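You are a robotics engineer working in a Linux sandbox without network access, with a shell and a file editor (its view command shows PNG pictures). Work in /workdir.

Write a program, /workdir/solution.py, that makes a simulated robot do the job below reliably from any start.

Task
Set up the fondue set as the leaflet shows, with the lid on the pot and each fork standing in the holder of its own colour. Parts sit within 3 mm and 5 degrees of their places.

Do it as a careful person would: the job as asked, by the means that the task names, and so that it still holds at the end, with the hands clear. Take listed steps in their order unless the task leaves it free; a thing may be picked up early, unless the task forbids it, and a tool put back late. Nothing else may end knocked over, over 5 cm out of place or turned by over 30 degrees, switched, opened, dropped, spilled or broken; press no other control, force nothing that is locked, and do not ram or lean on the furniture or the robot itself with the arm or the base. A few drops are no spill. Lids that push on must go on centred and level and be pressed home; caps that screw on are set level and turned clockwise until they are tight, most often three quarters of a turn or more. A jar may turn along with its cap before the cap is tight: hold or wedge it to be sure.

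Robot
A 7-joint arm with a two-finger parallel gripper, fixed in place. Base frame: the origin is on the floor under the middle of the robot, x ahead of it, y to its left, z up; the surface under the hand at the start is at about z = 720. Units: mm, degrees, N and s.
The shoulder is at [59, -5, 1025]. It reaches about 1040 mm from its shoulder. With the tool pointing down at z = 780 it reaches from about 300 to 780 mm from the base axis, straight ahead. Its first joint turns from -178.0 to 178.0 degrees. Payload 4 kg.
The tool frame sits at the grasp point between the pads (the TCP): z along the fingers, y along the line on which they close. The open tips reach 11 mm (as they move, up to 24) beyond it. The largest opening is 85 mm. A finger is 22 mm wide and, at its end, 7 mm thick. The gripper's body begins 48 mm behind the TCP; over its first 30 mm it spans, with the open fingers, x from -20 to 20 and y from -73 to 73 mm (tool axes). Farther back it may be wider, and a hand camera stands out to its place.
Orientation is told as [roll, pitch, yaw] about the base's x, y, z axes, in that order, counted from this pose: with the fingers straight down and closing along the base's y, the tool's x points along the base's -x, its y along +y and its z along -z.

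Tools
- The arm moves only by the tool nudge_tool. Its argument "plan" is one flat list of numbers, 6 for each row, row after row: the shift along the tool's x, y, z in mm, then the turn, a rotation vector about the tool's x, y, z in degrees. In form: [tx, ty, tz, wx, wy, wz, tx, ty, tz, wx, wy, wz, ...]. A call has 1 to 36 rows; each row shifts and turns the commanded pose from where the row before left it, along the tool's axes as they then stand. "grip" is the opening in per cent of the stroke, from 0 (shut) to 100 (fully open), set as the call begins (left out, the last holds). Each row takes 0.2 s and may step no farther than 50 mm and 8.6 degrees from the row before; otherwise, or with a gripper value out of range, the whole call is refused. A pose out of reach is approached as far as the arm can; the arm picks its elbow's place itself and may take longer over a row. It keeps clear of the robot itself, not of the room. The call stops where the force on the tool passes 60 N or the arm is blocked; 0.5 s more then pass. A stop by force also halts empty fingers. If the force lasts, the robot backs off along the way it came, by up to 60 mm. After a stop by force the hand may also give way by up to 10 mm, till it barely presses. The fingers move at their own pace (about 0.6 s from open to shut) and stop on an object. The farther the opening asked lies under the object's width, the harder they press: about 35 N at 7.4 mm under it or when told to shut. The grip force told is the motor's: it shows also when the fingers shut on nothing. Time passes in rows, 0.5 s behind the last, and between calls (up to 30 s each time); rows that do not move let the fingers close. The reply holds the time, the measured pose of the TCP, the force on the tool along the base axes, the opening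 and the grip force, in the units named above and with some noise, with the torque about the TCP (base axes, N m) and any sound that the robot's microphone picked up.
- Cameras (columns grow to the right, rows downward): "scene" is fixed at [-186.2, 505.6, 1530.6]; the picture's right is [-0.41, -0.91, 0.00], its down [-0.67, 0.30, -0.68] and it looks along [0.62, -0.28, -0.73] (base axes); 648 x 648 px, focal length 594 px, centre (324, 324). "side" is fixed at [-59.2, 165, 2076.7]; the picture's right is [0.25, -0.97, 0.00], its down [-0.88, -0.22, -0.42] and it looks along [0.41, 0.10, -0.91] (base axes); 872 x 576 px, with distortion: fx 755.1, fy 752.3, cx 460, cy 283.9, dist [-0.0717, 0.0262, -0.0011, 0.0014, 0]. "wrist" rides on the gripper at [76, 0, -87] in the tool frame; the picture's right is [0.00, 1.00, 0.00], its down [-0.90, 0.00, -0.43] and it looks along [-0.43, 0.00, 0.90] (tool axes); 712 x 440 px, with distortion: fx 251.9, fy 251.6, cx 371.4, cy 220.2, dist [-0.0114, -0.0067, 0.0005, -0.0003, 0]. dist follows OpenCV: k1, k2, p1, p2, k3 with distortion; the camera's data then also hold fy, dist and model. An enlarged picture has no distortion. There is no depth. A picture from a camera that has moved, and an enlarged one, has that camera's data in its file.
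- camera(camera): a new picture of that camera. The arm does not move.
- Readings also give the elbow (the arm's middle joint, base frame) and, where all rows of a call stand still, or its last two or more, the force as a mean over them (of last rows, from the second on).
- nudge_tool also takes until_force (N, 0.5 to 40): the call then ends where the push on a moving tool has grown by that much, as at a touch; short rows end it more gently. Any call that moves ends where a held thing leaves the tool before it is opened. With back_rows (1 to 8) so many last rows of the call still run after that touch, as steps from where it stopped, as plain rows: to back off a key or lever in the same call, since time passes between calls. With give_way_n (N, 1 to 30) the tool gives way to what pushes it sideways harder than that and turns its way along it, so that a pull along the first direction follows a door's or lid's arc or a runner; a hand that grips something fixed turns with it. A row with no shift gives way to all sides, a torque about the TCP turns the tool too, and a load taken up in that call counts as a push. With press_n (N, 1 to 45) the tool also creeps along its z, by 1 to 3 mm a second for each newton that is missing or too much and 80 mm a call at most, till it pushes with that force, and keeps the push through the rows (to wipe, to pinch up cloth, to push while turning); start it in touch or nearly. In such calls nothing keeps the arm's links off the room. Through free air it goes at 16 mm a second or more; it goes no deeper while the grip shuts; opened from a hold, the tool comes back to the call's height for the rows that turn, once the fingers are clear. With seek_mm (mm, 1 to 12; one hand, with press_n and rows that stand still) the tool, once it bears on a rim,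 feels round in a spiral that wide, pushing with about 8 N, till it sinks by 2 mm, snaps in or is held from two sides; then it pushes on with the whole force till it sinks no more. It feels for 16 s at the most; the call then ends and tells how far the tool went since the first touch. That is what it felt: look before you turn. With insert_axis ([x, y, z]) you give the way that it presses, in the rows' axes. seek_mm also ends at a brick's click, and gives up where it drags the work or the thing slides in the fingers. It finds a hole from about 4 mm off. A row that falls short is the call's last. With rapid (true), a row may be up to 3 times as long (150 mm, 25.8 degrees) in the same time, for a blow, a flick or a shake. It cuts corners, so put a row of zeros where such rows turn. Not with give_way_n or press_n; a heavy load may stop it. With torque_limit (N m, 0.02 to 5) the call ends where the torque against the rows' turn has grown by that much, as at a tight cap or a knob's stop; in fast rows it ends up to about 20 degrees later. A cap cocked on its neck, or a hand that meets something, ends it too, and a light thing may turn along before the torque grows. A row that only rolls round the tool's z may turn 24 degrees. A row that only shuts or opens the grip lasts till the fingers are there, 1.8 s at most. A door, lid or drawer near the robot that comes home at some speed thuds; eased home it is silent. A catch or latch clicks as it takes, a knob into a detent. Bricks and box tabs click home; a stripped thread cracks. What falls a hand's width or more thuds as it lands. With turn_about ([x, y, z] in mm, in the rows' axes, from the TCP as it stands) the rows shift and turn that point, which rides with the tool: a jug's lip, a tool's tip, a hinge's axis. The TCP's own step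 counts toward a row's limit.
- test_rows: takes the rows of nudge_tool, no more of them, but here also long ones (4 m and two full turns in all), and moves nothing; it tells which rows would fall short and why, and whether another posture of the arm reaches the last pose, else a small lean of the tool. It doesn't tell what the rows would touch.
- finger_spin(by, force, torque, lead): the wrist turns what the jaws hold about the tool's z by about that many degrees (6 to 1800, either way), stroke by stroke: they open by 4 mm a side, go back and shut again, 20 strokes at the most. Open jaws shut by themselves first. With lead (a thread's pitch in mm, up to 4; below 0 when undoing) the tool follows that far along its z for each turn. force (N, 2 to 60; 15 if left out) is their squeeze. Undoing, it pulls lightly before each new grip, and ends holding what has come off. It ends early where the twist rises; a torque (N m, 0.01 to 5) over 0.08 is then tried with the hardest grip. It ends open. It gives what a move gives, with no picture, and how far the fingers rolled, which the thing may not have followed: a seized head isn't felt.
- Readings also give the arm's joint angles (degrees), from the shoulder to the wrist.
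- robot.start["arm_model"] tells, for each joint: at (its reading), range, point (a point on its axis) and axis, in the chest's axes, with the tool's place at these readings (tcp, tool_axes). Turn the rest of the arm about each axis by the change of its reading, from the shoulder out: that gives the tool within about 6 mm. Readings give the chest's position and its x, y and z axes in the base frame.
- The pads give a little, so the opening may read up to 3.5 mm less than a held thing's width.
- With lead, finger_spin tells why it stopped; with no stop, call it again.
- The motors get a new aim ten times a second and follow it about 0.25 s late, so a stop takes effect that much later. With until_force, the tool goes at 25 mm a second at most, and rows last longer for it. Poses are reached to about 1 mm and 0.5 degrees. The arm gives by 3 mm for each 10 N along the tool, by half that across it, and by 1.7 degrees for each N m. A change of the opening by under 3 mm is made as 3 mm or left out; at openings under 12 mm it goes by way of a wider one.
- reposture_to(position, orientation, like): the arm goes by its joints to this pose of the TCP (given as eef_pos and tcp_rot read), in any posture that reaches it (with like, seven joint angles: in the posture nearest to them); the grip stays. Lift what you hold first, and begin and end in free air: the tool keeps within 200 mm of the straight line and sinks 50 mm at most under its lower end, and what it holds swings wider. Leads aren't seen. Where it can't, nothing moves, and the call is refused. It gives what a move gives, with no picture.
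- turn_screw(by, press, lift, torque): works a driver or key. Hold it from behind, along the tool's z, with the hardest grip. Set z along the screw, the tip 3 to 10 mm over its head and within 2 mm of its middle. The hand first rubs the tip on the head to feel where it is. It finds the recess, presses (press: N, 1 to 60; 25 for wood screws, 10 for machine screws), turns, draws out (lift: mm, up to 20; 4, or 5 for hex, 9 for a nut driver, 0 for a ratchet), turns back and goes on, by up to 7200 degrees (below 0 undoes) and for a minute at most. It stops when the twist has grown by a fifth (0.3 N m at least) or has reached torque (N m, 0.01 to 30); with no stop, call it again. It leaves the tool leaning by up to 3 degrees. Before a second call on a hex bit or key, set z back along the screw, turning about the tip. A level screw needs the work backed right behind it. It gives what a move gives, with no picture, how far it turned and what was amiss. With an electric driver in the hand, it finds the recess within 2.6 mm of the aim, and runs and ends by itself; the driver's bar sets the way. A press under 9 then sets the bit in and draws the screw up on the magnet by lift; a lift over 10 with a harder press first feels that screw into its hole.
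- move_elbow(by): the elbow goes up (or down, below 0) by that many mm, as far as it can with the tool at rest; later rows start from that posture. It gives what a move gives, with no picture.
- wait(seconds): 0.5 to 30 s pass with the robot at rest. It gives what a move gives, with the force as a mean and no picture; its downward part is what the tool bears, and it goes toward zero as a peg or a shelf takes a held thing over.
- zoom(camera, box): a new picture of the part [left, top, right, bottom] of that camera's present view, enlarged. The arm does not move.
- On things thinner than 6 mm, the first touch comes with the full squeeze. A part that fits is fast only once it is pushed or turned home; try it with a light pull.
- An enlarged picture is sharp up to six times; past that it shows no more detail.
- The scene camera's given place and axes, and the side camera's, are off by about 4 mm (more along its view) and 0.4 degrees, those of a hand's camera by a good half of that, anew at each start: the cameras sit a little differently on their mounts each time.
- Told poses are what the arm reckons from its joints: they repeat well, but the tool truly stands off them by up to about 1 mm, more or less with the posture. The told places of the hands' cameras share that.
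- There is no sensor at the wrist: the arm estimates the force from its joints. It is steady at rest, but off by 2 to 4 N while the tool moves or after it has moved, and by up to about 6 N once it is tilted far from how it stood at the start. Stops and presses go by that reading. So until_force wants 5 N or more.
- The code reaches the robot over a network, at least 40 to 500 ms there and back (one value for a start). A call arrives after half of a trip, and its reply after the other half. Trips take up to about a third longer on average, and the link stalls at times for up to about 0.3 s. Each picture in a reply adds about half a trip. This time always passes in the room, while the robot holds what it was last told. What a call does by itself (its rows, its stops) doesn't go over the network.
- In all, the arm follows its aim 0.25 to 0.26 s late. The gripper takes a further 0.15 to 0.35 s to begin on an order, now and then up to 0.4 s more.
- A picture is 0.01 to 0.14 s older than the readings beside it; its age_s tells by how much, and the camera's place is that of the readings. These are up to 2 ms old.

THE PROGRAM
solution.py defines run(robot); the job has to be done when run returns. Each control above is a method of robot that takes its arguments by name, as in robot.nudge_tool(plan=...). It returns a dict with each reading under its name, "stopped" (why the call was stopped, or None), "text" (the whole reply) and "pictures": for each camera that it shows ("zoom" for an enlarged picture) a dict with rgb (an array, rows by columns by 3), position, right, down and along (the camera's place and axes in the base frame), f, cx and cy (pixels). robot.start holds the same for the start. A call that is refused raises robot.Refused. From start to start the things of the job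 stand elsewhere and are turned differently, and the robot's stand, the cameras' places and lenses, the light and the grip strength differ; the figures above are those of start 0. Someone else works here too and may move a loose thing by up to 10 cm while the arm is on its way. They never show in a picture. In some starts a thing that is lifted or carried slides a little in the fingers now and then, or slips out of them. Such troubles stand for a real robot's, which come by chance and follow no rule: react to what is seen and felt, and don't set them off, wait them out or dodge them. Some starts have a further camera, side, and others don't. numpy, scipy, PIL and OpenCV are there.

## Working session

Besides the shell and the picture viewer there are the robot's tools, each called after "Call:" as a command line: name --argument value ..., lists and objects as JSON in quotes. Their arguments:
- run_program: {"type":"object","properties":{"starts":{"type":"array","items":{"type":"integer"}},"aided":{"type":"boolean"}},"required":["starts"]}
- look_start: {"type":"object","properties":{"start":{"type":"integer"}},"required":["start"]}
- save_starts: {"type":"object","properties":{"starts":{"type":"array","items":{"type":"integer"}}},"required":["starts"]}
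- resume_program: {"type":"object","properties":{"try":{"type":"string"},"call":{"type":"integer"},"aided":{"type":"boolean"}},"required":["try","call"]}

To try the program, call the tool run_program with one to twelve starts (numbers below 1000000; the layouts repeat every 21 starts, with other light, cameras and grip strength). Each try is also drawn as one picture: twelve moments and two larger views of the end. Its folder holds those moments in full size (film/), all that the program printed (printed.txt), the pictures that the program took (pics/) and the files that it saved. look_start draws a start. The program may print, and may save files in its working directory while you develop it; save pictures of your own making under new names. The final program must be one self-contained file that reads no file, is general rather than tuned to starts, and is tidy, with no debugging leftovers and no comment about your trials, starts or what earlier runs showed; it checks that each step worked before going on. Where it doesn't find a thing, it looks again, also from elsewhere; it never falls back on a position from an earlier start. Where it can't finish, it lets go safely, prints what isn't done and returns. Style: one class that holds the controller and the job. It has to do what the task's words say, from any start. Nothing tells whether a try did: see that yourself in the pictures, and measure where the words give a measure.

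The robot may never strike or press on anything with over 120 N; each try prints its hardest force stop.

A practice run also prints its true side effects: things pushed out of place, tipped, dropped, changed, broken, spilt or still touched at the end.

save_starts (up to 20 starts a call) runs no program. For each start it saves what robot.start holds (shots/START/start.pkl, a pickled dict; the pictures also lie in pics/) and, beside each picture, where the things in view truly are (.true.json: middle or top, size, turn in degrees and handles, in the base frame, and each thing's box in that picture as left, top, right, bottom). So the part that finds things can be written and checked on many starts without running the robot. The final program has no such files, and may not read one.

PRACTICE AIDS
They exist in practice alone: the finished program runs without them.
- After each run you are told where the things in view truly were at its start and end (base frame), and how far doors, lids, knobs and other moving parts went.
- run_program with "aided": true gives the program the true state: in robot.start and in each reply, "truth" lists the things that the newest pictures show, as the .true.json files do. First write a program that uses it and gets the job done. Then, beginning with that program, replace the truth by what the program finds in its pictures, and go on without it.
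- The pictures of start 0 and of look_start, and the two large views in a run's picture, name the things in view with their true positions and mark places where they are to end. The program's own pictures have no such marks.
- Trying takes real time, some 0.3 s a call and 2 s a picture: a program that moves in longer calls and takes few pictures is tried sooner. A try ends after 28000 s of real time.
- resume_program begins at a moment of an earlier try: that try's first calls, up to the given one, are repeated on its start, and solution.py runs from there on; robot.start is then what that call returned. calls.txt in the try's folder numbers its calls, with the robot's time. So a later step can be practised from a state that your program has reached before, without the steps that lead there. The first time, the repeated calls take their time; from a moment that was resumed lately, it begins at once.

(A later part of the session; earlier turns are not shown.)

```bash
cd /workdir && cat src/d_job.py
```

```text
# ---------------------------------------------------------------- the arm's ways

CRUISE = TABLE + 235
ROOMY = 25.0
HOPELESS = -1000.0
DETOUR = -70.0
ASLANT = 12.0
ROLLING = 60.0


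def azimuth(position):
    return bearing(position - SHOULDER)


def distance_out(position):
    return norm((position - SHOULDER)[:2])


def polar(angle, distance, height):
    return np.r_[(SHOULDER + distance * heading(angle))[:2], height]


def wrist_of(tool):
    return apply(tool, [0, 0, -WRIST_LENGTH]) - SHOULDER


def twist_of(tool):
    """The wrist's roll from the middle of its range, where the camera is on the far side."""
    return wrap(yaw_of(tool @ FINGERS_DOWN) + 180 - azimuth(tool[:3, 3]))


def posture(tool, radius):
    """The angles of shoulder, elbow and wrist, with the elbow up and the wrist that far out.

    The wrist's angle is below zero when the fingers point farther out than the forearm.
    """
    wrist = wrist_of(tool)
    span = np.clip(np.hypot(radius, wrist[2]), 150, UPPER_ARM + FOREARM - 1)
    elbow = np.arccos((span ** 2 - UPPER_ARM ** 2 - FOREARM ** 2) / (2 * UPPER_ARM * FOREARM))
    forearm = np.arctan2(radius, wrist[2]) + np.arctan2(UPPER_ARM * np.sin(elbow), FOREARM + UPPER_ARM * np.cos(elbow))
    out, up = tool[:2, 2] @ unit(wrist[:2]), tool[2, 2]
    bend = np.arccos(np.clip(out * np.sin(forearm) + up * np.cos(forearm), -1, 1))
    return np.degrees([forearm - elbow, elbow, np.copysign(bend, out * np.cos(forearm) - up * np.sin(forearm))])


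def bend_of(tool):
    return posture(tool, norm(wrist_of(tool)[:2]))[2]


def leeway(tool):
    """The least and the greatest shift away from the robot with which the arm reaches the pose in that posture."""
    radii = np.arange(150.0, UPPER_ARM + FOREARM, 2.0)
    shoulder, elbow, bend = posture(tool, radii)
    possible = (shoulder > 8) & (elbow > 14) & (elbow < 142) & (bend > 8) & (bend < 112)
    shifts = radii[possible] - norm(wrist_of(tool)[:2])
    return (shifts[0], shifts[-1]) if len(shifts) else (0.0, 0.0)


def in_reach(tool):
    least, most = leeway(tool)
    return shift(*np.clip(0, least + 3, most - 3) * heading(bearing(wrist_of(tool)))) @ tool


def strain(tool):
    """How awkward the pose is for the arm."""
    if tool[2, 2] > -0.3:
        return -HOPELESS
    lean, twist, (least, most) = angle_between(tool[:3, 2], -UP), abs(twist_of(tool)), leeway(tool)
    if min(-least, most) < 2:
        return -HOPELESS
    return (0.25 * lean + 10 * max(lean - 58, 0) + 0.01 * twist + 0.4 * max(twist - 155, 0)
            + max(20 - bend_of(tool), 0) + 0.2 * max(30 - min(-least, most), 0))


def close_to(tool, goal, distance, angle):
    error = step_of(inv(tool) @ goal)
    return norm(error[:3]) < distance and norm(error[3:]) < angle


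def line(start, end, pace, turning=8):
    """Poses on the straight way, no farther apart than pace and turning."""
    step = step_of(inv(start) @ end)
    count = int(max(1, np.ceil(norm(step[:3]) / pace), np.ceil(norm(step[3:]) / turning)))
    return [start @ motion(step * (k + 1) / count) for k in range(count)]


def densely(path):
    return path[:1] + [pose for start, end in zip(path, path[1:]) for pose in line(start, end, 8, 4)]


def arc(start, end, roll, bulge):
    """Poses on the way round the robot, bulging toward it, the wrist rolling by roll."""
    ends = [np.array([azimuth(pose[:3, 3]), distance_out(pose[:3, 3]), pose[2, 3]]) for pose in (start, end)]
    change = np.r_[wrap(ends[1][0] - ends[0][0]), (ends[1] - ends[0])[1:]]
    yaw, spin = yaw_of(start @ FINGERS_DOWN), roll + change[0]
    first, last = inv(level(start[:3, 3], yaw)) @ start, inv(level(end[:3, 3], yaw + spin)) @ end
    lean = step_of(inv(first) @ last)
    length = norm(end[:3, 3] - start[:3, 3]) + 2 * abs(bulge)
    count = int(max(1, np.ceil(length / 25), np.ceil((abs(spin) + norm(lean)) / 7.5)))
    return [level(polar(*(ends[0] + share * change - [0, bulge * np.sin(np.pi * share), 0])), yaw + share * spin)
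            @ first @ motion(share * lean) for share in np.arange(1, count + 1) / count]


def viewpoint(target, twist=0.0, lean=0.0, height=CRUISE):
    """The tool's pose at that height from which the camera sees the target past the fingers."""
    tool = hand_pose(height * UP, azimuth(target) - 180 + twist, lean)
    eye, ray = apply(tool, MOUNT[:3, 3]), tool[:3, :3] @ [-0.15, 0, 1]
    return shift(*(target - eye - ray * (target[2] - eye[2]) / ray[2])) @ tool


def gap(obstacles, cloud, tools):
    """The room that the cloud, riding on the tool, has at each of those poses."""
    points = np.array([apply(tool, cloud) for tool in tools])
    return np.minimum(obstacles.query(points, distance_upper_bound=ROOMY)[0].min(1), ROOMY)


def is_clear(obstacles, cloud, tools):
    """Whether the cloud has room all along the way; next to a narrow end it needs less."""
    rooms, places = gap(obstacles, cloud, tools), np.array(tools)[:, :3, 3]
    allowed = [rooms[end] - 1 + 0.15 * norm(places - places[end], axis=1) for end in (0, -1)]
    return np.all(rooms > np.clip(np.minimum(*allowed), 5, 14))


def middle_of(name, pose):
    cloud = thing_cloud(name)
    return apply(pose, (cloud.min(0) + cloud.max(0)) / 2)


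def lowest(name, pose):
    return apply(pose, thing_cloud(name))[:, 2].min()


def spins(name, pose):
    """The poses in which a part fits where it fits in that pose."""
    return [pose @ turn("z", spin) for spin in range(0, 360, HANDLING[kind_of(name)].spin)]


def sits(name, pose, seat):
    """Whether a part is in its seat; a fork may lean as far as the mouth of its holder lets it."""
    offset, spin = inv(seat) @ pose, HANDLING[kind_of(name)].spin
    if name in FORKS:
        mouth = (HOLDER_TOP - PLATE_TOP) * UP
        return norm(apply(offset, mouth) - mouth) < 4 and tilt_of(offset) < 7
    twisted = abs(wrap(yaw_of(offset), spin)) if spin > 30 else 0.0
    return norm(offset[:3, 3]) < 3 and max(tilt_of(offset), twisted) < 5


# ---------------------------------------------------------------- the job


class FondueSetter:
    def __init__(self, robot):
        self.robot, self.reading = robot, robot.start
        self.mount, self.lens = MOUNT, lens_of(robot.start["pictures"]["wrist"])
        self.table_colour = None
        self.poses, self.homes, self.seats, self.done, self.unreached = {}, {}, dict(SEATS), [], []
        self.held, self.grasp, self.first_hold, self.hold = None, None, None, None

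    # ------------------------------------------------------------ moving

    def tool(self):
        return shift(*self.reading["eef_pos"]) @ turn("xyz", self.reading["tcp_rot"]) @ FINGERS_DOWN

    def width(self):
        return self.reading["grip_width"]

    def move(self, path, pace=45.0, **options):
        """Moves the tool through the poses. Returns whether it got through, with no stop and in reach."""
        while path:
            poses = [self.tool()]
            for pose in path:
                poses += line(poses[-1], pose, pace)
            poses, path = poses[:36], poses[36:]
            rows = [step_of(inv(a) @ b) for a, b in zip(poses, poses[1:])] + [np.zeros(6)]
            self.reading = self.robot.nudge_tool(plan=np.ravel(rows).tolist(), **options)
            if self.reading["stopped"] or not close_to(self.tool(), poses[-1], 7, 3):
                self.log("   STOP" if self.reading["stopped"] else "   SHORT", (self.reading["stopped"] or "".join(l[48:] for l in self.reading["text"].splitlines() if "out of reach" in l))[:70], self.reading["eef_pos"], self.reading["ft_force"] if self.reading["stopped"] else self.reading["joint angles"], self.width())  # DEV
                return False
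        return True

    def settle(self, goal):
        """Takes out what is left of the way to the goal."""
        if not close_to(self.tool(), goal, 1.2, 0.6):
            self.move([goal], 15)

    def grip(self, opening):
        self.reading = self.robot.nudge_tool(plan=[0.0] * 6, grip=100 * min(opening / FULL_OPENING, 1))

    def obstacles(self, skipped=None, floor=0.0):
        """The surfaces of all things but the skipped one, as far as they rise over the floor."""
        points = np.vstack([SHOULDER, *[apply(pose, thing_cloud(name)) for name, pose in self.poses.items()
                                        if name != skipped]])
        return cKDTree(points[points[:, 2] > floor], balanced_tree=False, compact_nodes=False)

    def load(self):
        """The hand and what it holds, as points in the tool's frame."""
        hand = hand_cloud(round(self.width()))
        return np.vstack([hand, apply(self.hold, thing_cloud(self.held))]) if self.held else hand

    def roll_to(self, goal):
        """By how much the wrist rolls on its way to the goal, within its range."""
        joint = self.reading["joint angles"][6]
        return twist_of(goal) - joint - wrap(twist_of(self.tool()) - joint)

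    def route(self, goal):
        """The lowest way up, round and down to the goal that keeps clear of all things, and the room on it."""
        start, cloud, obstacles = self.tool(), self.load(), self.obstacles(self.held)
        hang = max(tool[2, 3] - apply(tool, cloud)[:, 2].min() for tool in (start, goal))
        heights = np.arange(min(TABLE + 40 + hang if self.held else CRUISE, TABLE + 400), TABLE + 420, 20)
        for height, bulge in product(heights, (0, -30, 30, -60, 60, 80, -100, 100) if self.held else (0,)):
            first, last = (raised(tool, max(height - tool[2, 3], 0)) for tool in (start, goal))
            over = [in_reach(tool) for tool in [first, *arc(first, last, self.roll_to(goal), bulge)]]
            if is_clear(obstacles, cloud, over[::4] + over[-1:]) and is_clear(obstacles, cloud, densely(over)):
                break
        self.log("   way", self.held, round(height - hang - TABLE), bulge) if self.held else 0  # DEV
        path = [in_reach(tool) for tool in line(start, first, 30)[:-1] + over + line(last, goal, 30)[:-1]] + [goal]
        return path, gap(obstacles, cloud, densely([start, *path])).min()

    def travel(self, goal):
        """Goes to the goal clear of all things, by feel where it is tight. Returns whether the tool got there."""
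        for attempt in range(3):
            if attempt == 2 or self.contorted() and not self.held:
                self.unfold(azimuth(self.tool()[:3, 3]))
            path, room = self.route(goal)
            self.log("   TIGHT route", room) if room < 3 else 0  # DEV
            if self.move(path, **({"until_force": 14} if room < 3 else {})):
                print(self.robot.n, self.reading["joint angles"], np.round(posture(goal, norm(wrist_of(goal)[:2]))), file=open("joints.txt", "a"))  # DEV
                return True
            if self.reading["stopped"]:
                break
        if not self.held or self.holding():
            self.unreached.append(goal)
        return False

    def contorted(self):
        joints = self.reading["joint angles"]
        return abs(joints[2]) > 80 or abs(joints[4]) > 125 or joints[5] < -5

    def unfold(self, angle):
        """Brings the arm into its working posture, high over the table."""
        self.log("   UNFOLD", self.reading["joint angles"])  # DEV
        if self.contorted():
            with suppress(self.robot.Refused):
                self.reading = self.robot.move_elbow(by=200)
        for height in (TABLE + 300, TABLE + 400):
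            if self.tool()[2, 3] < height:
                self.move([in_reach(raised(self.tool(), height - self.tool()[2, 3]))])
        if self.tool()[2, 3] > TABLE + 290:
            with suppress(self.robot.Refused):
                self.reading = self.robot.reposture_to(position=polar(angle, 460, TABLE + 400).tolist(),
                                                       orientation=[0, 0, wrap(angle - 180)],
                                                       like=[angle, 20, 0, 70, 0, 90, 0])

    # ------------------------------------------------------------ looking

    def look(self, points=None):
        """A picture of the hand's camera, enlarged to the points."""
        box = self.frame_round(points) if points is not None else None
        reply = self.robot.zoom(camera="wrist", box=box) if box else self.robot.camera(camera="wrist")
        picture = reply["pictures"]["zoom" if box else "wrist"]
        tool = told_camera(picture) @ inv(MOUNT)
        tool[:3, 3] = self.reading["eef_pos"]
        view = view_of(picture, tool @ self.mount, [(hand_solids(round(self.width())), tool)])
        view.tool = tool
        self.seen(reply, view, picture)  # DEV
        if self.table_colour is None:
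            self.table_colour = table_colour(view)
        return balance(view, self.table_colour)

    def frame_round(self, points):
        pixels, inside = project(SimpleNamespace(camera=self.tool() @ self.mount, **self.lens), points)
        if not inside.any():
            return None
        size = self.lens["size"]
        low, high = pixels[inside].min(0) - 18, pixels[inside].max(0) + 18
        half = size / 2 * np.clip(np.max((high - low) / size), 1 / 6, 1)
        centre = np.clip((low + high) / 2, half, size - half)
        return [int(round(value)) for value in (*(centre - half), *(centre + half))]

    def look_at(self, *names):
        return self.look(np.vstack([apply(self.poses[name], thing_cloud(name)) for name in names]))

    def others(self, *names):
        return [(SOLIDS[name], pose) for name, pose in self.poses.items() if name not in (*names, "leaflet")]

    def face(self, target, offset=(0, 0), twist=0.0, height=CRUISE):
        """Goes to a pose from which the camera sees the target, the tool standing aside by the offset."""
        obstacles, cloud = self.obstacles(), self.load()
        wishes = [viewpoint(target, twist, lean, height + rise) @ shift(*offset)
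                  for rise in (0, 50, 110) for lean in (0, 15, -15, 30, -30)]
        goals = [in_reach(wish) for wish in wishes]
        ratings = gap(obstacles, cloud, goals) - 0.1 * norm(np.subtract(goals, wishes)[:, :3, 3], axis=1)
        self.travel(goals[np.round(ratings).argmax()])

    def views_of(self, names, offsets=((0, -70), (0, 70))):
        """Enlarged pictures of the things from several sides."""
        views = []
        for offset in offsets:
            self.face(middle_of(names[0], self.poses[names[0]]), offset)
            views.append(self.look_at(*names))
        return views

    def refit(self, name, views, slack, reach=6.0, frame=None):
        """Measures a thing anew near where it is thought to be. Returns whether it is seen there."""
        pose, support = fit(name, self.poses[name], views, slack, self.others(name), frame, reach)
        self.log("  fit", name, step_of(inv(self.poses[name]) @ pose), "support", support)  # DEV
        self.draw(name, views, [(name, pose)])  # DEV
        if support > SURE:
            self.poses[name] = pose
        return support > SURE

    # ------------------------------------------------------------ finding the things
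< truncated lines 313-625 >
...me, thing_cloud(thing))[::7] for thing, home in self.homes.items()])
        sides = ConvexHull(points[:, :2]).equations
        return -(apply(pose, thing_cloud(name))[:, :2] @ sides[:, :2].T + sides[:, 2]).max()

    def spare_pose(self, name):
        """A free pose in which to put the held part down, so as to take it up in a better way."""
        kind, table, prospects = kind_of(name), self.poses["base"][2, 3], self.prospects(name)
        homes = [self.homes[name] @ turn("z", spin) for spin in (0, 180)]
        poses = [self.best_place(name, [(0, pose) for pose in spins(name, home)], self.hold, self.grasp.width)[1]
                 for home in homes]
        for other in filter(FACES.__contains__, self.done):
            place = np.r_[self.homes[other][:2, 3], table]
            poses += [level(place, azimuth(place) + side) @ rest for side in (-120, -80, -40, 40, 80, 120)
                      for rest, _ in FALLEN.get(kind, [])]
        options, obstacles = [(HOPELESS, None)], self.obstacles(name)
        for pose in poses:
            rating = self.best_place(name, [(0, pose)], self.hold, self.grasp.width)[0]
            if tilt_of(pose) > ASLANT:
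                rating -= 4 * (ROOMY - gap(obstacles, thing_cloud(name), [pose])[0])
                rating -= max((0 if kind == "leg" else ROLLING) - self.inset(name, pose), 0)
            if rating > DETOUR:
                options.append((rating / 2 + self.best_grasp(name, pose, prospects)[0], pose))
        self.log("spare", [(round(a), np.round(p[:3, 3]).tolist(), round(tilt_of(p))) for a, p in sorted(options[1:], key=lambda o: -o[0])[:4]])  # DEV
        return max(options, key=lambda option: option[0])[1]

    # ------------------------------------------------------------ handling the parts

    def holding(self):
        """Whether the fingers still hold the part; if so, or if it has just left them, it is noted where."""
        if self.held:
            self.poses[self.held] = self.tool() @ self.hold
            if self.width() < max(self.grasp.width - 6, 2):
                self.held = None
        return self.held is not None

    def pick(self, name, grasp, opening):
        """Grasps a part and lifts it. Returns whether it is in the hand."""
        kind, part, standing = kind_of(name), HANDLING[kind_of(name)], tilt_of(self.poses[name]) < ASLANT
        back = shift(z=-part.standoff)
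        tool = self.poses[name] @ grasp.pose  # DEV
        self.log("grasp", name, "twist", twist_of(tool), "lean", tilt_of(tool @ FINGERS_DOWN), "bend", bend_of(tool), "width", grasp.width, "cost", grasp.cost)  # DEV
        self.grip(opening)
        if not self.travel(self.poses[name] @ grasp.pose @ back):
            return False
        slack, frame = [3, 3, 0.1, 0.1, 0.1, 3], shift(*middle_of(name, self.poses[name]))
        if standing and kind in ("leg", "fork"):
            slack, frame = [1, 1, 0.3, 2, 2, 1.5 if kind == "leg" else 0.01], None
        if not self.refit(name, [self.look_at(name)], slack, 9, frame) and standing:
            return False
        self.log("  ", self.truly(name))  # DEV
        goal = self.poses[name] @ grasp.pose
        self.settle(goal @ back)
        if self.move([goal], 5, until_force=10):
            self.settle(goal)
        elif norm((self.tool() - goal)[:3, 3]) < 4:
            self.move([raised(self.tool(), 1.5)])
        else:
            self.move([self.tool() @ back], 15)
            return False
        self.grip(0)
        self.log("  gripped", self.width(), step_of(inv(goal) @ self.tool()), self.reading["ft_force"], self.reading["grasp_force"])  # DEV
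        if abs(self.width() - grasp.width) > 4:
            self.grip(opening)
            self.move([self.tool() @ back], 15)
            return False
        self.held, self.grasp = name, grasp
        miss = step_of(inv(self.tool()) @ goal) * [1, 0, 1, 0, 1, 0]
        self.first_hold = self.hold = motion(miss) @ inv(grasp.pose)
        way = [shift(*self.poses[name][:3, 2] * max(part.depth + 4, 20)) @ self.tool()] if standing else self.way_out()
        return self.move([in_reach(tool) for tool in way], 8) and self.measure_hold([self.look_at_held()])

    def way_out(self):
        """The way that lifts a lying part, and draws it out from under anything that hangs over it."""
        cloud, obstacles, lifted = self.load(), self.obstacles(self.held), raised(self.tool(), 20)
        outward = unit((middle_of(self.held, self.poses[self.held]) - self.poses["base"][:3, 3]) * [1, 1, 0])
        lengthwise = self.poses[self.held][:3, 2] * [1, 1, 0]
        outs = [in_reach(shift(*distance * direction) @ lifted)
                for distance in (0, 40, 80, 120) for direction in (outward, lengthwise, -lengthwise)]
        rooms = [gap(obstacles, cloud, densely([lifted, out, raised(out, 170)])).min() for out in outs]
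        self.log("   way out", np.array(rooms))  # DEV
        return [lifted, outs[np.round(np.minimum(rooms, 12)).argmax()]]

    def look_at_held(self):
        points = apply(self.tool() @ self.first_hold, thing_cloud(self.held))
        return self.look(np.vstack([points, points - 25 * UP]))

    def measure_hold(self, views):
        """Measures how the part sits between the fingers. Returns whether they still hold it."""
        for view in views:
            view.camera, view.hand, view.tool = views[-1].camera, views[-1].hand, views[-1].tool
        tool = views[-1].tool
        pose, support = fit_held(self.held, tool @ self.first_hold, views)
        self.log("  hold", "SLID" if support != fit_held.scores[0] else "firm", step_of(inv(tool) @ pose @ inv(self.first_hold)), "foot", (inv(tool) @ pose)[:3, 3] - self.first_hold[:3, 3], fit_held.scores, self.width())  # DEV
        self.poses[self.held] = tool @ self.first_hold  # DEV
        self.draw("held " + self.held, views, [(self.held, pose), ])  # DEV
        if support > SURE:
            self.hold = inv(tool) @ pose
        self.log("  ", self.truly(self.held))  # DEV
        return self.holding()

    def check_base(self):
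        """Measures the base anew from where the hand is, and looks round for it if it is not there."""
        guess, view = self.poses["base"], self.look_at("base")
        pose, support = fit("base", guess, [view], [1, 1, 0.3, 0.05, 0.05, 0.5], self.others("base"), reach=4)
        self.log("  fit base", step_of(inv(guess) @ pose), "support", support)  # DEV
        self.draw("base", [view], [("base", pose)])  # DEV
        if support > SURE:
            return self.shift_with_load("base", pose)
        views, table = self.views_round(guess[:3, 3]), guess[2, 3]
        for _, guess in search("base", shift(z=table), table + HOLDER_TOP, 360, views, guess[:3, 3], 240, 1.5):
            self.shift_with_load("base", guess)
            pose, support = fit("base", guess, views, [4, 4, 0.3, 0.05, 0.05, 3], self.others("base"), reach=9)
            self.log("  BASE again", pose[:3, 3], "support", support)  # DEV
            self.draw("base", views, [("base", pose)])  # DEV
            if support > SURE:
                return self.shift_with_load("base", pose)
        raise RuntimeError("the base is not to be found")

    def lower(self, goal):
        """Carries the held part to the goal and lowers it in. Returns whether it went home.

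        A part that has slid in the fingers touches the bottom of a deep seat a little early.
        """
        kind, base = kind_of(self.held), self.poses["base"][:3, 3]
        depth = HANDLING[kind].depth if tilt_of(goal) < ASLANT else 5
        short = np.clip(depth / 2 - 3.5, 2.5, 6) if tilt_of(goal) < ASLANT else 6
        outward = (goal[:3, 3] - base) * [1, 1, 0]
        aside = shift(*unit(outward) * 60 + 30 * UP) if kind == "leg" else shift(z=12)

        def tool_at(height):
            return raised(goal @ inv(self.hold), height)

        self.log("lower", self.held, "twist", twist_of(tool_at(0)), "lean", tilt_of(tool_at(0) @ FINGERS_DOWN), "bend", bend_of(tool_at(0)))  # DEV
        for attempt in range(3):
            if not self.travel(in_reach(aside @ tool_at(depth + 22))):
                return False
            views = [self.look_at_held()]
            if not (self.move([tool_at(depth + 22)], 20) and self.measure_hold(views + [self.look_at_held()])):
                return False
            if norm(outward) < PLATE_RADIUS:
                on_base = inv(self.poses["base"]) @ goal
                self.check_base()
                goal = self.poses["base"] @ on_base
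                if not close_to(self.tool(), tool_at(depth + 22), 15, 10):
                    continue
            if self.move([tool_at(depth + 6)], 8):
                self.settle(tool_at(depth + 6))
            if not self.holding():
                return False
            self.move([tool_at(-3)], 3, until_force=15 if kind in ("ring", "pot") else 10)
            felt = attempt == 2 and self.holding() and (self.tool() - tool_at(0))[2, 3] > short
            if felt:
                self.feel_for_seat(tool_at(-3))
            if not self.holding():
                return False
            miss = (self.tool() - tool_at(0))[:3, 3]
            self.log("  lowered", step_of(inv(goal) @ self.tool() @ self.hold), self.reading["ft_force"], self.reading["wrist_torque"], self.reading["joint angles"][6])  # DEV
            if miss[2] < max(short, felt * depth / 3) and norm(miss[:2]) < (10 if felt else 5.5):
                error = miss if felt else max(miss[2], 0) * UP
                self.hold = inv(self.tool()) @ shift(*-error) @ self.tool() @ self.hold
                return True
            self.log("  NOT HOME")  # DEV
            self.move([raised(self.tool(), depth + 22 - miss[2])], 8)
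        return False

    def feel_for_seat(self, goal):
        """Lets a part that bears on a rim feel round for its seat, and pushes it on toward the goal's height."""
        down = -self.tool()[2, :3]
        self.reading = self.robot.nudge_tool(plan=[0.0] * 12, press_n=10, seek_mm=5, insert_axis=down.tolist())
        self.log("  seek", self.reading["text"][:300])  # DEV
        self.move([raised(self.tool(), min((goal - self.tool())[2, 3], 0))], 3, until_force=8)

    def let_go(self):
        """Lets the part go and draws back. Returns whether it is seen to have stayed there."""
        name, self.held = self.held, None
        self.poses[name] = self.tool() @ self.hold
        self.grip(self.grasp.width + 12)
        self.move([self.tool() @ shift(z=-HANDLING[kind_of(name)].standoff)], 12)
        if tilt_of(self.poses[name]) > ASLANT:
            merit, self.poses[name] = self.look_closely(name, self.poses[name])
            return merit > FAINT
        return self.check_placed(name, [self.look_at(name)])

    def check_placed(self, name, views):
        lean, spin = {"fork": 3, "leg": 1.5}.get(kind_of(name), 0.7), 8 if name in ("collar", "pot") else 1.5
        return self.refit(name, views, [0.6, 0.6, 0.3, lean, lean, spin], 12)

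    def put_aside(self):
        """Puts the held part down where it is safe, if the fingers still hold it."""
        for _ in range(2):
            pose = self.spare_pose(self.held) if self.holding() else None
            if pose is not None and self.lower(pose):
                return
            self.unreached += [self.tool()] if self.holding() else []
        if self.holding():
            self.move([raised(self.tool(), TABLE - lowest(self.held, self.poses[self.held]))], 4, until_force=8)

    def install(self, name):
        """Brings a part into its seat, from wherever it is or comes to be."""
        self.unreached = []
        for _ in range(7):
            if self.seated(name):
                break
            self.checkpoint(name)  # DEV
            part, upright = HANDLING[kind_of(name)], tilt_of(self.poses[name]) < ASLANT
            prospects = [0] * len(part.grasps) if upright and part.spin <= 30 else self.prospects(name)
            rating, grasp, opening = self.best_grasp(name, self.poses[name], prospects)
            if rating == HOPELESS:
                raise RuntimeError(f"the {name} lies where the fingers cannot get at it")
            if self.pick(name, grasp, opening):
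                rating, goal = self.best_place(name, self.seats_for(name), self.hold, grasp.width)
                if not (rating > DETOUR and self.lower(goal)):
                    self.put_aside()
            if not (self.holding() and self.let_go()):
                self.log("LOST", name, self.tool()[:3, 3])  # DEV
                self.checkpoint(name, "lost")  # DEV
                self.find_again(name)
            self.log("placed" if self.seated(name) else "UNSEATED", name, min((step_of(inv(s) @ self.poses[name]) for _, s in self.seats_for(name)), key=norm), self.truly(name))  # DEV
        if not self.seated(name):
            raise RuntimeError(f"the {name} could not be put in its place")
        self.done.append(name)

    # ------------------------------------------------------------ the whole job

    def look_over(self):
        """Looks at the finished set, and puts back the lid or any fork that has left its place."""
        names = self.done[self.done.index("lid"):]
        views = self.views_of(names, ((0, -110), (0, 110)))
        astray = [name for name in names if not (self.check_placed(name, views) and self.seated(name))]
        self.log("ASTRAY" if astray else "all well", astray)  # DEV
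        self.done = [name for name in self.done if name not in astray]
        for name in astray:
            self.find_again(name)
            self.install(name)

    def withdraw(self):
        """Puts down what the fingers may still hold, and takes the hand clear."""
        with suppress(RuntimeError):
            self.put_aside()
        if self.holding():
            self.let_go()
        self.move([in_reach(raised(self.tool(), max(CRUISE + 100 - self.tool()[2, 3], 0)))])

    def place_forks(self):
        """Takes the forks nearest to the base first, which frees the way of the others."""
        for name in sorted(FORKS, key=lambda fork: norm((self.poses[fork] - self.poses["base"])[:3, 3])):
            try:
                self.install(name)
            except RuntimeError as trouble:
                print(f"Going on, though {trouble}.")
                self.log("STOPPED", trouble)  # DEV
                self.withdraw()

    def run(self):
        try:
            self.find_base()
            self.find_things()
            for name in SEATS:
                self.install(name)
            self.place_forks()
            self.look_over()
        except (RuntimeError, self.robot.Refused) as trouble:
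            print(f"Stopped: {trouble}.")
            self.log("STOPPED", trouble)  # DEV
        self.withdraw()
        undone = [name for name in (*SEATS, *FORKS) if name not in self.done]
        print("Not in place: " + ", ".join(undone) + "." if undone else "The fondue set is set up.")


def run(robot):
    FondueSetter(robot).run()
```

```bash
cd /workdir && sed -n 310,630p src/d_job.py
```

```text
        return support > SURE

    # ------------------------------------------------------------ finding the things

    def base_guesses(self):
        """Places where the base may stand: as the fixed cameras show it, then as a sweep of the hand's does."""
        found = []
        for name, picture in self.robot.start["pictures"].items():
            if name != "wrist":
                view = view_of(picture, told_camera(picture))
                found += search("base", shift(z=TABLE), TABLE + PLATE_TOP, 0, [balance(view, table_colour(view))],
                                (300, 0), 640, 4.0)[:2]
        for _, pose in sorted(found, key=lambda pair: -pair[0]):
            if 300 < distance_out(pose[:3, 3]) < 750:
                yield pose[:3, 3]
        for angle in (0, 40, -40, 80, -80):
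            self.travel(in_reach(hand_pose(polar(angle, 430, TABLE + 400), angle - 180, 15)))
            yield search("base", shift(z=TABLE), TABLE + PLATE_TOP, 0, [self.look()],
                         polar(angle, 530, 0), 380, 4.0)[0][1][:3, 3]

    def find_base(self):
        """Finds the base and the colours of its holders, and measures on it how the camera sits on the hand."""
        self.grip(FULL_OPENING)
        for count, place in enumerate(self.base_guesses()):
            if count == 0:
                self.unfold(azimuth(place))
            self.face(place, height=CRUISE + 60)
            self.table_colour = None
            self.look()
            view = self.look(apply(shift(*place), thing_cloud("base") * 1.2))
            guess = search("base", shift(z=TABLE), TABLE + HOLDER_TOP, 360, [view], place, 170, 1.5)[0][1]
            pose, support = fit("base", guess, [view], [4, 4, 2, 0.4, 0.4, 3], reach=9)
            self.log("base", pose[:3, 3], yaw_of(pose), support)  # DEV
            self.draw("base", [view], [("base", pose)])  # DEV
            if support > SURE:
                break
        else:
            raise RuntimeError("the base is not to be found")
        self.poses["base"] = pose
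        views, sightings = [view], [(view.camera, pose)]
        for twist, aside, rise in ((135, 100, 50), (45, 80, -15), (-45, -100, 50), (-135, -80, -15)):
            self.face(pose[:3, 3], (0, aside), twist, CRUISE + rise)
            views.append(self.look_at("base"))
            seen, support = fit("base", pose, views[-1:], [4, 4, 2, 0.4, 0.4, 2], reach=12)
            if support > SURE:
                sightings.append((views[-1].camera, seen))
        correction, self.poses["base"] = calibrate("base", sightings)
        self.log("calibrated", len(sightings), step_of(correction), self.poses["base"][:3, 3])  # DEV
        self.draw("calib", views, [])  # DEV
        self.mount = self.mount @ correction
        for view in views:
            view.camera = view.tool @ self.mount
        walls = [apply(self.poses["base"] @ at, tube(8.8, 8.9, 20, HOLDER_TOP).skin) for at in HOLDERS]
        for at, tint in zip(HOLDERS, self.tints_of(walls, views, self.others())):
            self.seats[tint + " fork"] = "base", at @ shift(z=PLATE_TOP)

    def tints_of(self, surfaces, views, things):
        """Shares the six tints out among six surfaces."""
        colours = [colours_at(points, views, things) for points in surfaces]
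        shares = np.array([[has_tint(seen, tint).sum() / (len(seen) + 1) for tint in FORK_TINTS] for seen in colours])
        chosen = linear_sum_assignment(-shares)
        self.log("tints", [FORK_TINTS[k] for k in chosen[1]], shares[chosen], (shares.sum(1) - shares[chosen]))  # DEV
        return [FORK_TINTS[k] for k in chosen[1]]

    def survey(self, stations=((-36, 5), (-20, 25), (0, 5), (20, 25), (36, 5))):
        """Wide pictures of the table round the base, each at an angle from it and with a lean of the hand."""
        base, views = self.poses["base"][:3, 3], []
        for offset, lean in stations:
            angle = azimuth(base) + offset
            self.travel(in_reach(hand_pose(polar(angle, distance_out(base) - 100, TABLE + 400), angle - 180, lean)))
            views.append(self.look())
        return views

    def overlaps(self, name, pose):
        centre = middle_of(name, pose)[:2]
        return any(norm(apply(other, thing_cloud(thing))[:, :2] - centre, axis=1).min() < 15
                   or norm(other[:2, 3] - centre) < 60 and thing == "ring"
                   for thing, other in self.poses.items() if kind_of(thing) not in (name, STOCK.get(name)))

    def spot(self, name, views, centre, reach):
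        """How well the views bear out the likeliest pose of a thing that stands on the table, and that pose."""
        (face, period), table, options = FACES[name], self.poses["base"][2, 3], [(0.0, None)]
        for score, guess in search(name, shift(z=table), table + face, period, views, centre, reach + 40):
            if norm(guess[:2, 3] - centre[:2]) < reach and not self.overlaps(name, guess) and len(options) < 4:
                pose, support = fit(name, guess, views, [2, 2, 0.05, 0.03, 0.03, 3], self.others(name))
                options.append((np.sqrt(max(score, 0) * support), pose))
        self.log("spot", name, [(round(float(a), 2), np.round(p[:2, 3]).tolist()) for a, p in options[1:]])  # DEV
        return max(options, key=lambda option: option[0])

    def find_things(self):
        views, base = self.survey(), self.poses["base"][:3, 3]
        for name in ("pot", "lid", "ring", "block", "rack", "tin", "collar", "cup"):
            score, pose = self.spot(name, views, base, 420)
            if score < LIKELY and pose is not None:
                score, pose = self.spot(name, self.novel(name, self.views_round(pose[:3, 3])), pose[:3, 3], 130)
            if score < FAINT:
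                wider = self.survey(((-60, 15), (-30, -15), (-10, 35), (10, -15), (30, 35), (60, 15)))
                score, pose = self.spot(name, self.novel(name, wider), base, 560)
            if score < FAINT / 2:
                raise RuntimeError(f"the {name} is not to be found")
            self.poses[name] = pose
        self.poses["leaflet"] = search("leaflet", shift(z=TABLE), TABLE + 1, 360, views, base, 560, 4.0)[0][1]
        self.draw("survey", views, list(self.poses.items()))  # DEV
        self.find_legs()
        self.find_forks()
        self.homes = {**self.poses, **self.homes}

    def find_legs(self):
        rack = self.poses["rack"]
        self.poses.update({name: rack @ pocket for name, pocket in zip(LEGS, POCKETS)})
        views = self.views_of(["rack", *LEGS])
        rack = fit("rack", rack, views, [3, 3, 0.1, 0.05, 0.05, 2])[0]
        ways = [[fit("leg", way @ pocket @ turn("y", 4), views, [1, 0.7, 0.3, 1.5, 3, 1.5], [(SOLIDS["rack"], rack)])
                 for pocket in POCKETS] for way in (rack, rack @ turn("z", 180))]
        legs = max(ways, key=lambda way: sum(support for _, support in way))
        self.log("legs", np.array([[s for _, s in way] for way in ways]).ravel())  # DEV
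        self.poses.update({name: pose for name, (pose, _) in zip(LEGS, legs)}, rack=rack)
        self.draw("legs", views, [(name, self.poses[name]) for name in ("rack", *LEGS)])  # DEV

    def find_forks(self):
        block, upright = self.poses["block"], [hole @ shift(z=-40) for hole in BLOCK_HOLES]
        self.poses.update({name: block @ place for name, place in zip(FORKS, upright)})
        views = self.views_of(["block", *FORKS], ((0, -110), (0, 0), (0, 110)))
        block = fit("block", block, views, [3, 3, 0.1, 0.05, 0.05, 2])[0]
        forks = [fit("fork", block @ place, views, [0.7, 0.7, 0.3, 3.5, 3.5, 0.01], [(SOLIDS["block"], block)],
                     block @ place @ shift(z=20), 16) for place in upright]
        self.log("forks", np.array([s for _, s in forks]))  # DEV
        things = [(SOLIDS["fork"], pose) for pose, _ in forks]
        tints = self.tints_of([apply(pose, SOLIDS["fork"][0].skin) for pose, _ in forks], views, things)
        self.poses.update({tint + " fork": pose for tint, (pose, _) in zip(tints, forks)}, block=block)
        self.homes.update({tint + " fork": block @ place for tint, place in zip(tints, upright)})
        self.draw("forks", views, [(name, self.poses[name]) for name in ("block", *FORKS)])  # DEV

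    # ------------------------------------------------------------ finding things again

    def shift_with_load(self, name, pose):
        """Takes a thing to stand at a new pose, along with what it carries."""
        change, carried = pose @ inv(self.poses[name]), STOCK.get(name)
        for other in self.poses:
            at_home = other in self.homes and norm((self.poses[other] - self.homes[other])[:3, 3]) < 10
            if other in self.done if name == "base" else kind_of(other) == carried and at_home:
                self.poses[other] = change @ self.poses[other]
        for other in self.homes:
            if kind_of(other) == carried:
                self.homes[other] = change @ self.homes[other]
        self.poses[name] = pose

    def views_round(self, place):
        """Pictures of the table round a place."""
        views, square = [], place + 190 * np.array([[-1, -1, 0], [1, -1, 0], [1, 1, 0], [-1, 1, 0], [0, 0, 0]])
        for offset in ((50, -130), (-90, 0), (50, 130)):
            self.face(place, offset, height=CRUISE + 70)
            views.append(self.look(square))
        return views

    def review(self, views):
        """Follows up the things on the table that are in view, but no longer stand where they did."""
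        for name, pose in list(self.poses.items()):
            if name in FACES and name not in ("base", "leaflet", *self.done) and tilt_of(pose) < 5:
                shown = [view for view in views if project(view, apply(pose, thing_cloud(name)))[1].all()]
                if len(shown) > 1 and fit(name, pose, shown, [2, 2, 0.05, 0.03, 0.03, 3], self.others(name))[1] < SURE:
                    score, found = self.spot(name, self.novel(name, views), pose[:3, 3], 130)
                    self.log("review", name, score)  # DEV
                    if score > LIKELY:
                        turned = wrap(yaw_of(found) - yaw_of(pose), FACES[name][1] or 360)
                        self.shift_with_load(name, level(found[:3, 3], yaw_of(pose) + turned))

    def novel(self, name, views):
        return [apart_from(view, self.others(name)) for view in views]

    def resting_places(self, name, views, centre, reach):
        """Poses in which a part may have come to rest round the centre: on the table or on other things."""
        kind, table = kind_of(name), self.poses["base"][2, 3]

        def likeliest(rests, count):
            found = [option for rest, face, period in rests for height in table + np.array([0, 10, 28, 46])
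                     for option in search(name, raised(rest, height), height + face, period, views, centre, reach)[:3]]
            return [pose for _, pose in sorted(found, key=lambda option: -option[0])[:count]]

        poses = likeliest([(rest, face, 360) for rest, face in FALLEN.get(kind, [])], 4 if kind == "fork" else 12)
        if kind in FACES:
            poses += likeliest([(np.eye(4), *FACES[kind])], 12)
        if kind == "fork":
            handles = rods(name.split()[0], views, self.others(name), np.r_[centre[:2], table], reach)
            poses += [handle @ shift(z=-130) for handle in handles]
        return poses

    def fit_freely(self, name, guess, views, reach):
        """Fits a part that may lie in any way. Returns how well the views bear it out, and its pose."""
        frame = guess @ shift(*middle_of(name, np.eye(4)))
        spin = 8 if HANDLING[kind_of(name)].spin > 15 else 0.01
        pose, support = fit(name, guess, views, [5, 5, 5, 8, 8, spin], self.others(name), frame, reach)
        if spin < 1 and tilt_of(pose) > ASLANT:
            pose = pose @ turn("z", bearing(pose[2]))
        pose = raised(pose, max(self.poses["base"][2, 3] - lowest(name, pose), 0))
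        return support * min(0.2 + 1.5 * tint_share(name, pose, views, self.others(name)), 1), pose

    def look_closely(self, name, guess):
        """Fits a part near the guess, either way round or resting otherwise, to close views from three sides."""
        self.poses[name] = guess
        views = self.novel(name, self.views_of([name], ((20, -80), (-60, 0), (20, 80))))
        pivot = {"leg": shift(10, 0, 49) @ turn("y", 8), "fork": shift(z=130)}.get(kind_of(name))
        flips = [(0, 0)] if pivot is None else [(0, 0), (180, 0)]
        flips += [(0, 180), (180, 180)] if kind_of(name) == "leg" else []
        starts = [guess @ pivot @ turn("xz", flip) @ inv(pivot) if any(flip) else guess for flip in flips]
        starts = [raised(start, rise) for start in starts for rise in (0, -10, 10)]
        starts += self.resting_places(name, views, middle_of(name, guess), 70)
        options = [self.fit_freely(name, start, views, 14) for start in starts]
        self.log("  options", np.array([o[0] for o in options]))  # DEV
        merit, self.poses[name] = self.fit_freely(name, max(options, key=lambda option: option[0])[1], views, 4)
        self.log("  closely", name, merit, middle_of(name, self.poses[name]), self.truly(name))  # DEV
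        self.draw("closely " + name, views, [(name, self.poses[name])])  # DEV
        return merit, self.poses.pop(name)

    def found_on_stack(self, name, views):
        """Whether a part that goes on top of another is seen there, where the edges of both run together."""
        merit, pose = self.fit_freely(name, self.seat_of(name), views, 12)
        self.log("  on stack", name, merit)  # DEV
        if self.seats[name][0] != "base" and merit > SURE:
            self.poses[name] = pose
        return name in self.poses

    def in_work_area(self, place):
        """Whether a place is clear of the robot and belongs to this set rather than to the others on the table."""
        return distance_out(place) > 180 and norm(place[:2] - self.poses["base"][:2, 3]) < 470

    def find_again(self, name):
        """Looks for a part that is not where it should be: round where it last was, then all over the table."""
        last = self.poses.pop(name)
        place = np.r_[middle_of(name, last)[:2], TABLE]
        self.grip(FULL_OPENING)
        seen, tried, best = self.views_round(place), [], (0.0, None)
        for centre, reach, tries, least in ((place, 210, 4, LIKELY), (self.poses["base"][:3, 3], 440, 10, FAINT)):
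            least = SURE if name in FORKS else least
            seen += self.survey() if reach > 210 else []
            self.review(seen)
            if self.found_on_stack(name, seen):
                return
            views = self.novel(name, seen)
            guesses = [last, self.homes[name], self.seat_of(name), *self.resting_places(name, views, centre, reach)]
            options = sorted((self.fit_freely(name, guess, views, 12) for guess in guesses), key=lambda pair: -pair[0])
            self.log("again", name, [(round(float(a), 2), np.round(middle_of(name, p)).astype(int).tolist(), round(tilt_of(p))) for a, p in options[:4]], self.true_places(name))  # DEV
            self.draw("again " + name, views[-3:], [(name, options[0][1])])  # DEV
            for merit, pose in options:
                middle = middle_of(name, pose)
                untried = all(norm(middle - other) > 20 for other in tried)
                if len(tried) < tries and merit > 0.12 and untried and self.in_work_area(middle):
                    tried.append(middle)
                    found = self.look_closely(name, pose)
                    best = found if found[0] > best[0] and self.in_work_area(middle_of(name, found[1])) else best
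                if best[0] > SURE + 0.05:
                    break
            if best[0] > least:
                self.poses[name] = best[1]
                return
        raise RuntimeError(f"the {name} is not to be found")

    # ------------------------------------------------------------ choosing grasps

    def seat_of(self, name):
        """A part's place on its carrier, drawn toward the middle of the base so that offsets do not add up."""
        (carrier, place), base = self.seats[name], self.poses["base"]
        return level([*(self.poses[carrier] + base)[:2, 3] / 2, base[2, 3]], yaw_of(base)) @ place

    def seats_for(self, name):
        """The poses in which a part fits the set, each after what it costs; a leg fits any free socket."""
        if name not in LEGS:
            return [(0, pose) for pose in spins(name, self.seat_of(name))]
        taken = [self.poses[other] for other in self.done if other in LEGS]
        free = [seat for seat in map(self.seat_of, LEGS) if not any(close_to(seat, pose, 20, 20) for pose in taken)]
        return [(15 * k, seat) for k, seat in enumerate(free)]

    def seated(self, name):
        return any(sits(name, self.poses[name], seat) for _, seat in self.seats_for(name))

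    def handiest(self, name, options):
        """Rates how well the hand can work on a part and draw back from it, for each option of cost, pose of the
        part, pose of the tool and opening. Returns the best rating and that option's place in the list.
        """
        floor, standoff = lowest(name, options[0][1]), HANDLING[kind_of(name)].standoff
        obstacles, best = self.obstacles(name, floor + 3), (HOPELESS, 0)
        costs = [cost + strain(tool) for cost, _, tool, _ in options]
        for k in np.argsort(costs):
            if ROOMY - costs[k] <= max(best[0], HOPELESS / 2):
                break
            cloud = hand_cloud(round(options[k][3]))
            tools = [options[k][2] @ shift(z=-standoff * share) for share in (0, 0.3, 0.6, 1)]
            if apply(tools[0], cloud)[:, 2].min() > floor - 1 and strain(tools[-1]) < -HOPELESS:
                room = gap(obstacles, cloud, tools).min()
                cost = costs[k] + 50 * sum(close_to(tools[-1], goal, 100, 12) for goal in self.unreached)
                best = max(best, (room - 4 * max(8 - room, 0) - cost, k)) if room > 1.5 else best
        return best

    def best_place(self, name, places, hold, width):
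        """The handiest of the places for a part that is held so, after its rating."""
        rating, k = self.handiest(name, [(cost, pose, pose @ inv(hold), width + 12) for cost, pose in places])
        return rating, places[k][1]

    def prospects(self, name):
        """For each grasp of a part, how well the hand can bring it into its seat; at worst it takes a detour."""
        seats = self.seats_for(name)
        return [max(self.best_place(name, seats, inv(grasp.pose), grasp.width)[0], DETOUR)
                for grasp in HANDLING[kind_of(name)].grasps]

    def best_grasp(self, name, pose, prospects):
        """The handiest grasp, after its rating, and the opening for it."""
        part = HANDLING[kind_of(name)]
        choices = [(grasp, prospect, grasp.width + margin) for grasp, prospect in zip(part.grasps, prospects)
                   for margin in (part.margin, 9)]
        rating, k = self.handiest(name, [(grasp.cost - prospect + part.margin + grasp.width - opening, pose,
                                          pose @ grasp.pose, opening) for grasp, prospect, opening in choices])
        return rating, choices[k][0], choices[k][2]

    def inset(self, name, pose):
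        """How far a part in that pose stays inside the stretch of table on which the things were laid out."""
        points = np.vstack([apply(home, thing_cloud(thing))[::7] for thing, home in self.homes.items()])
        sides = ConvexHull(points[:, :2]).equations
        return -(apply(pose, thing_cloud(name))[:, :2] @ sides[:, :2].T + sides[:, 2]).max()

    def spare_pose(self, name):
        """A free pose in which to put the held part down, so as to take it up in a better way."""
```

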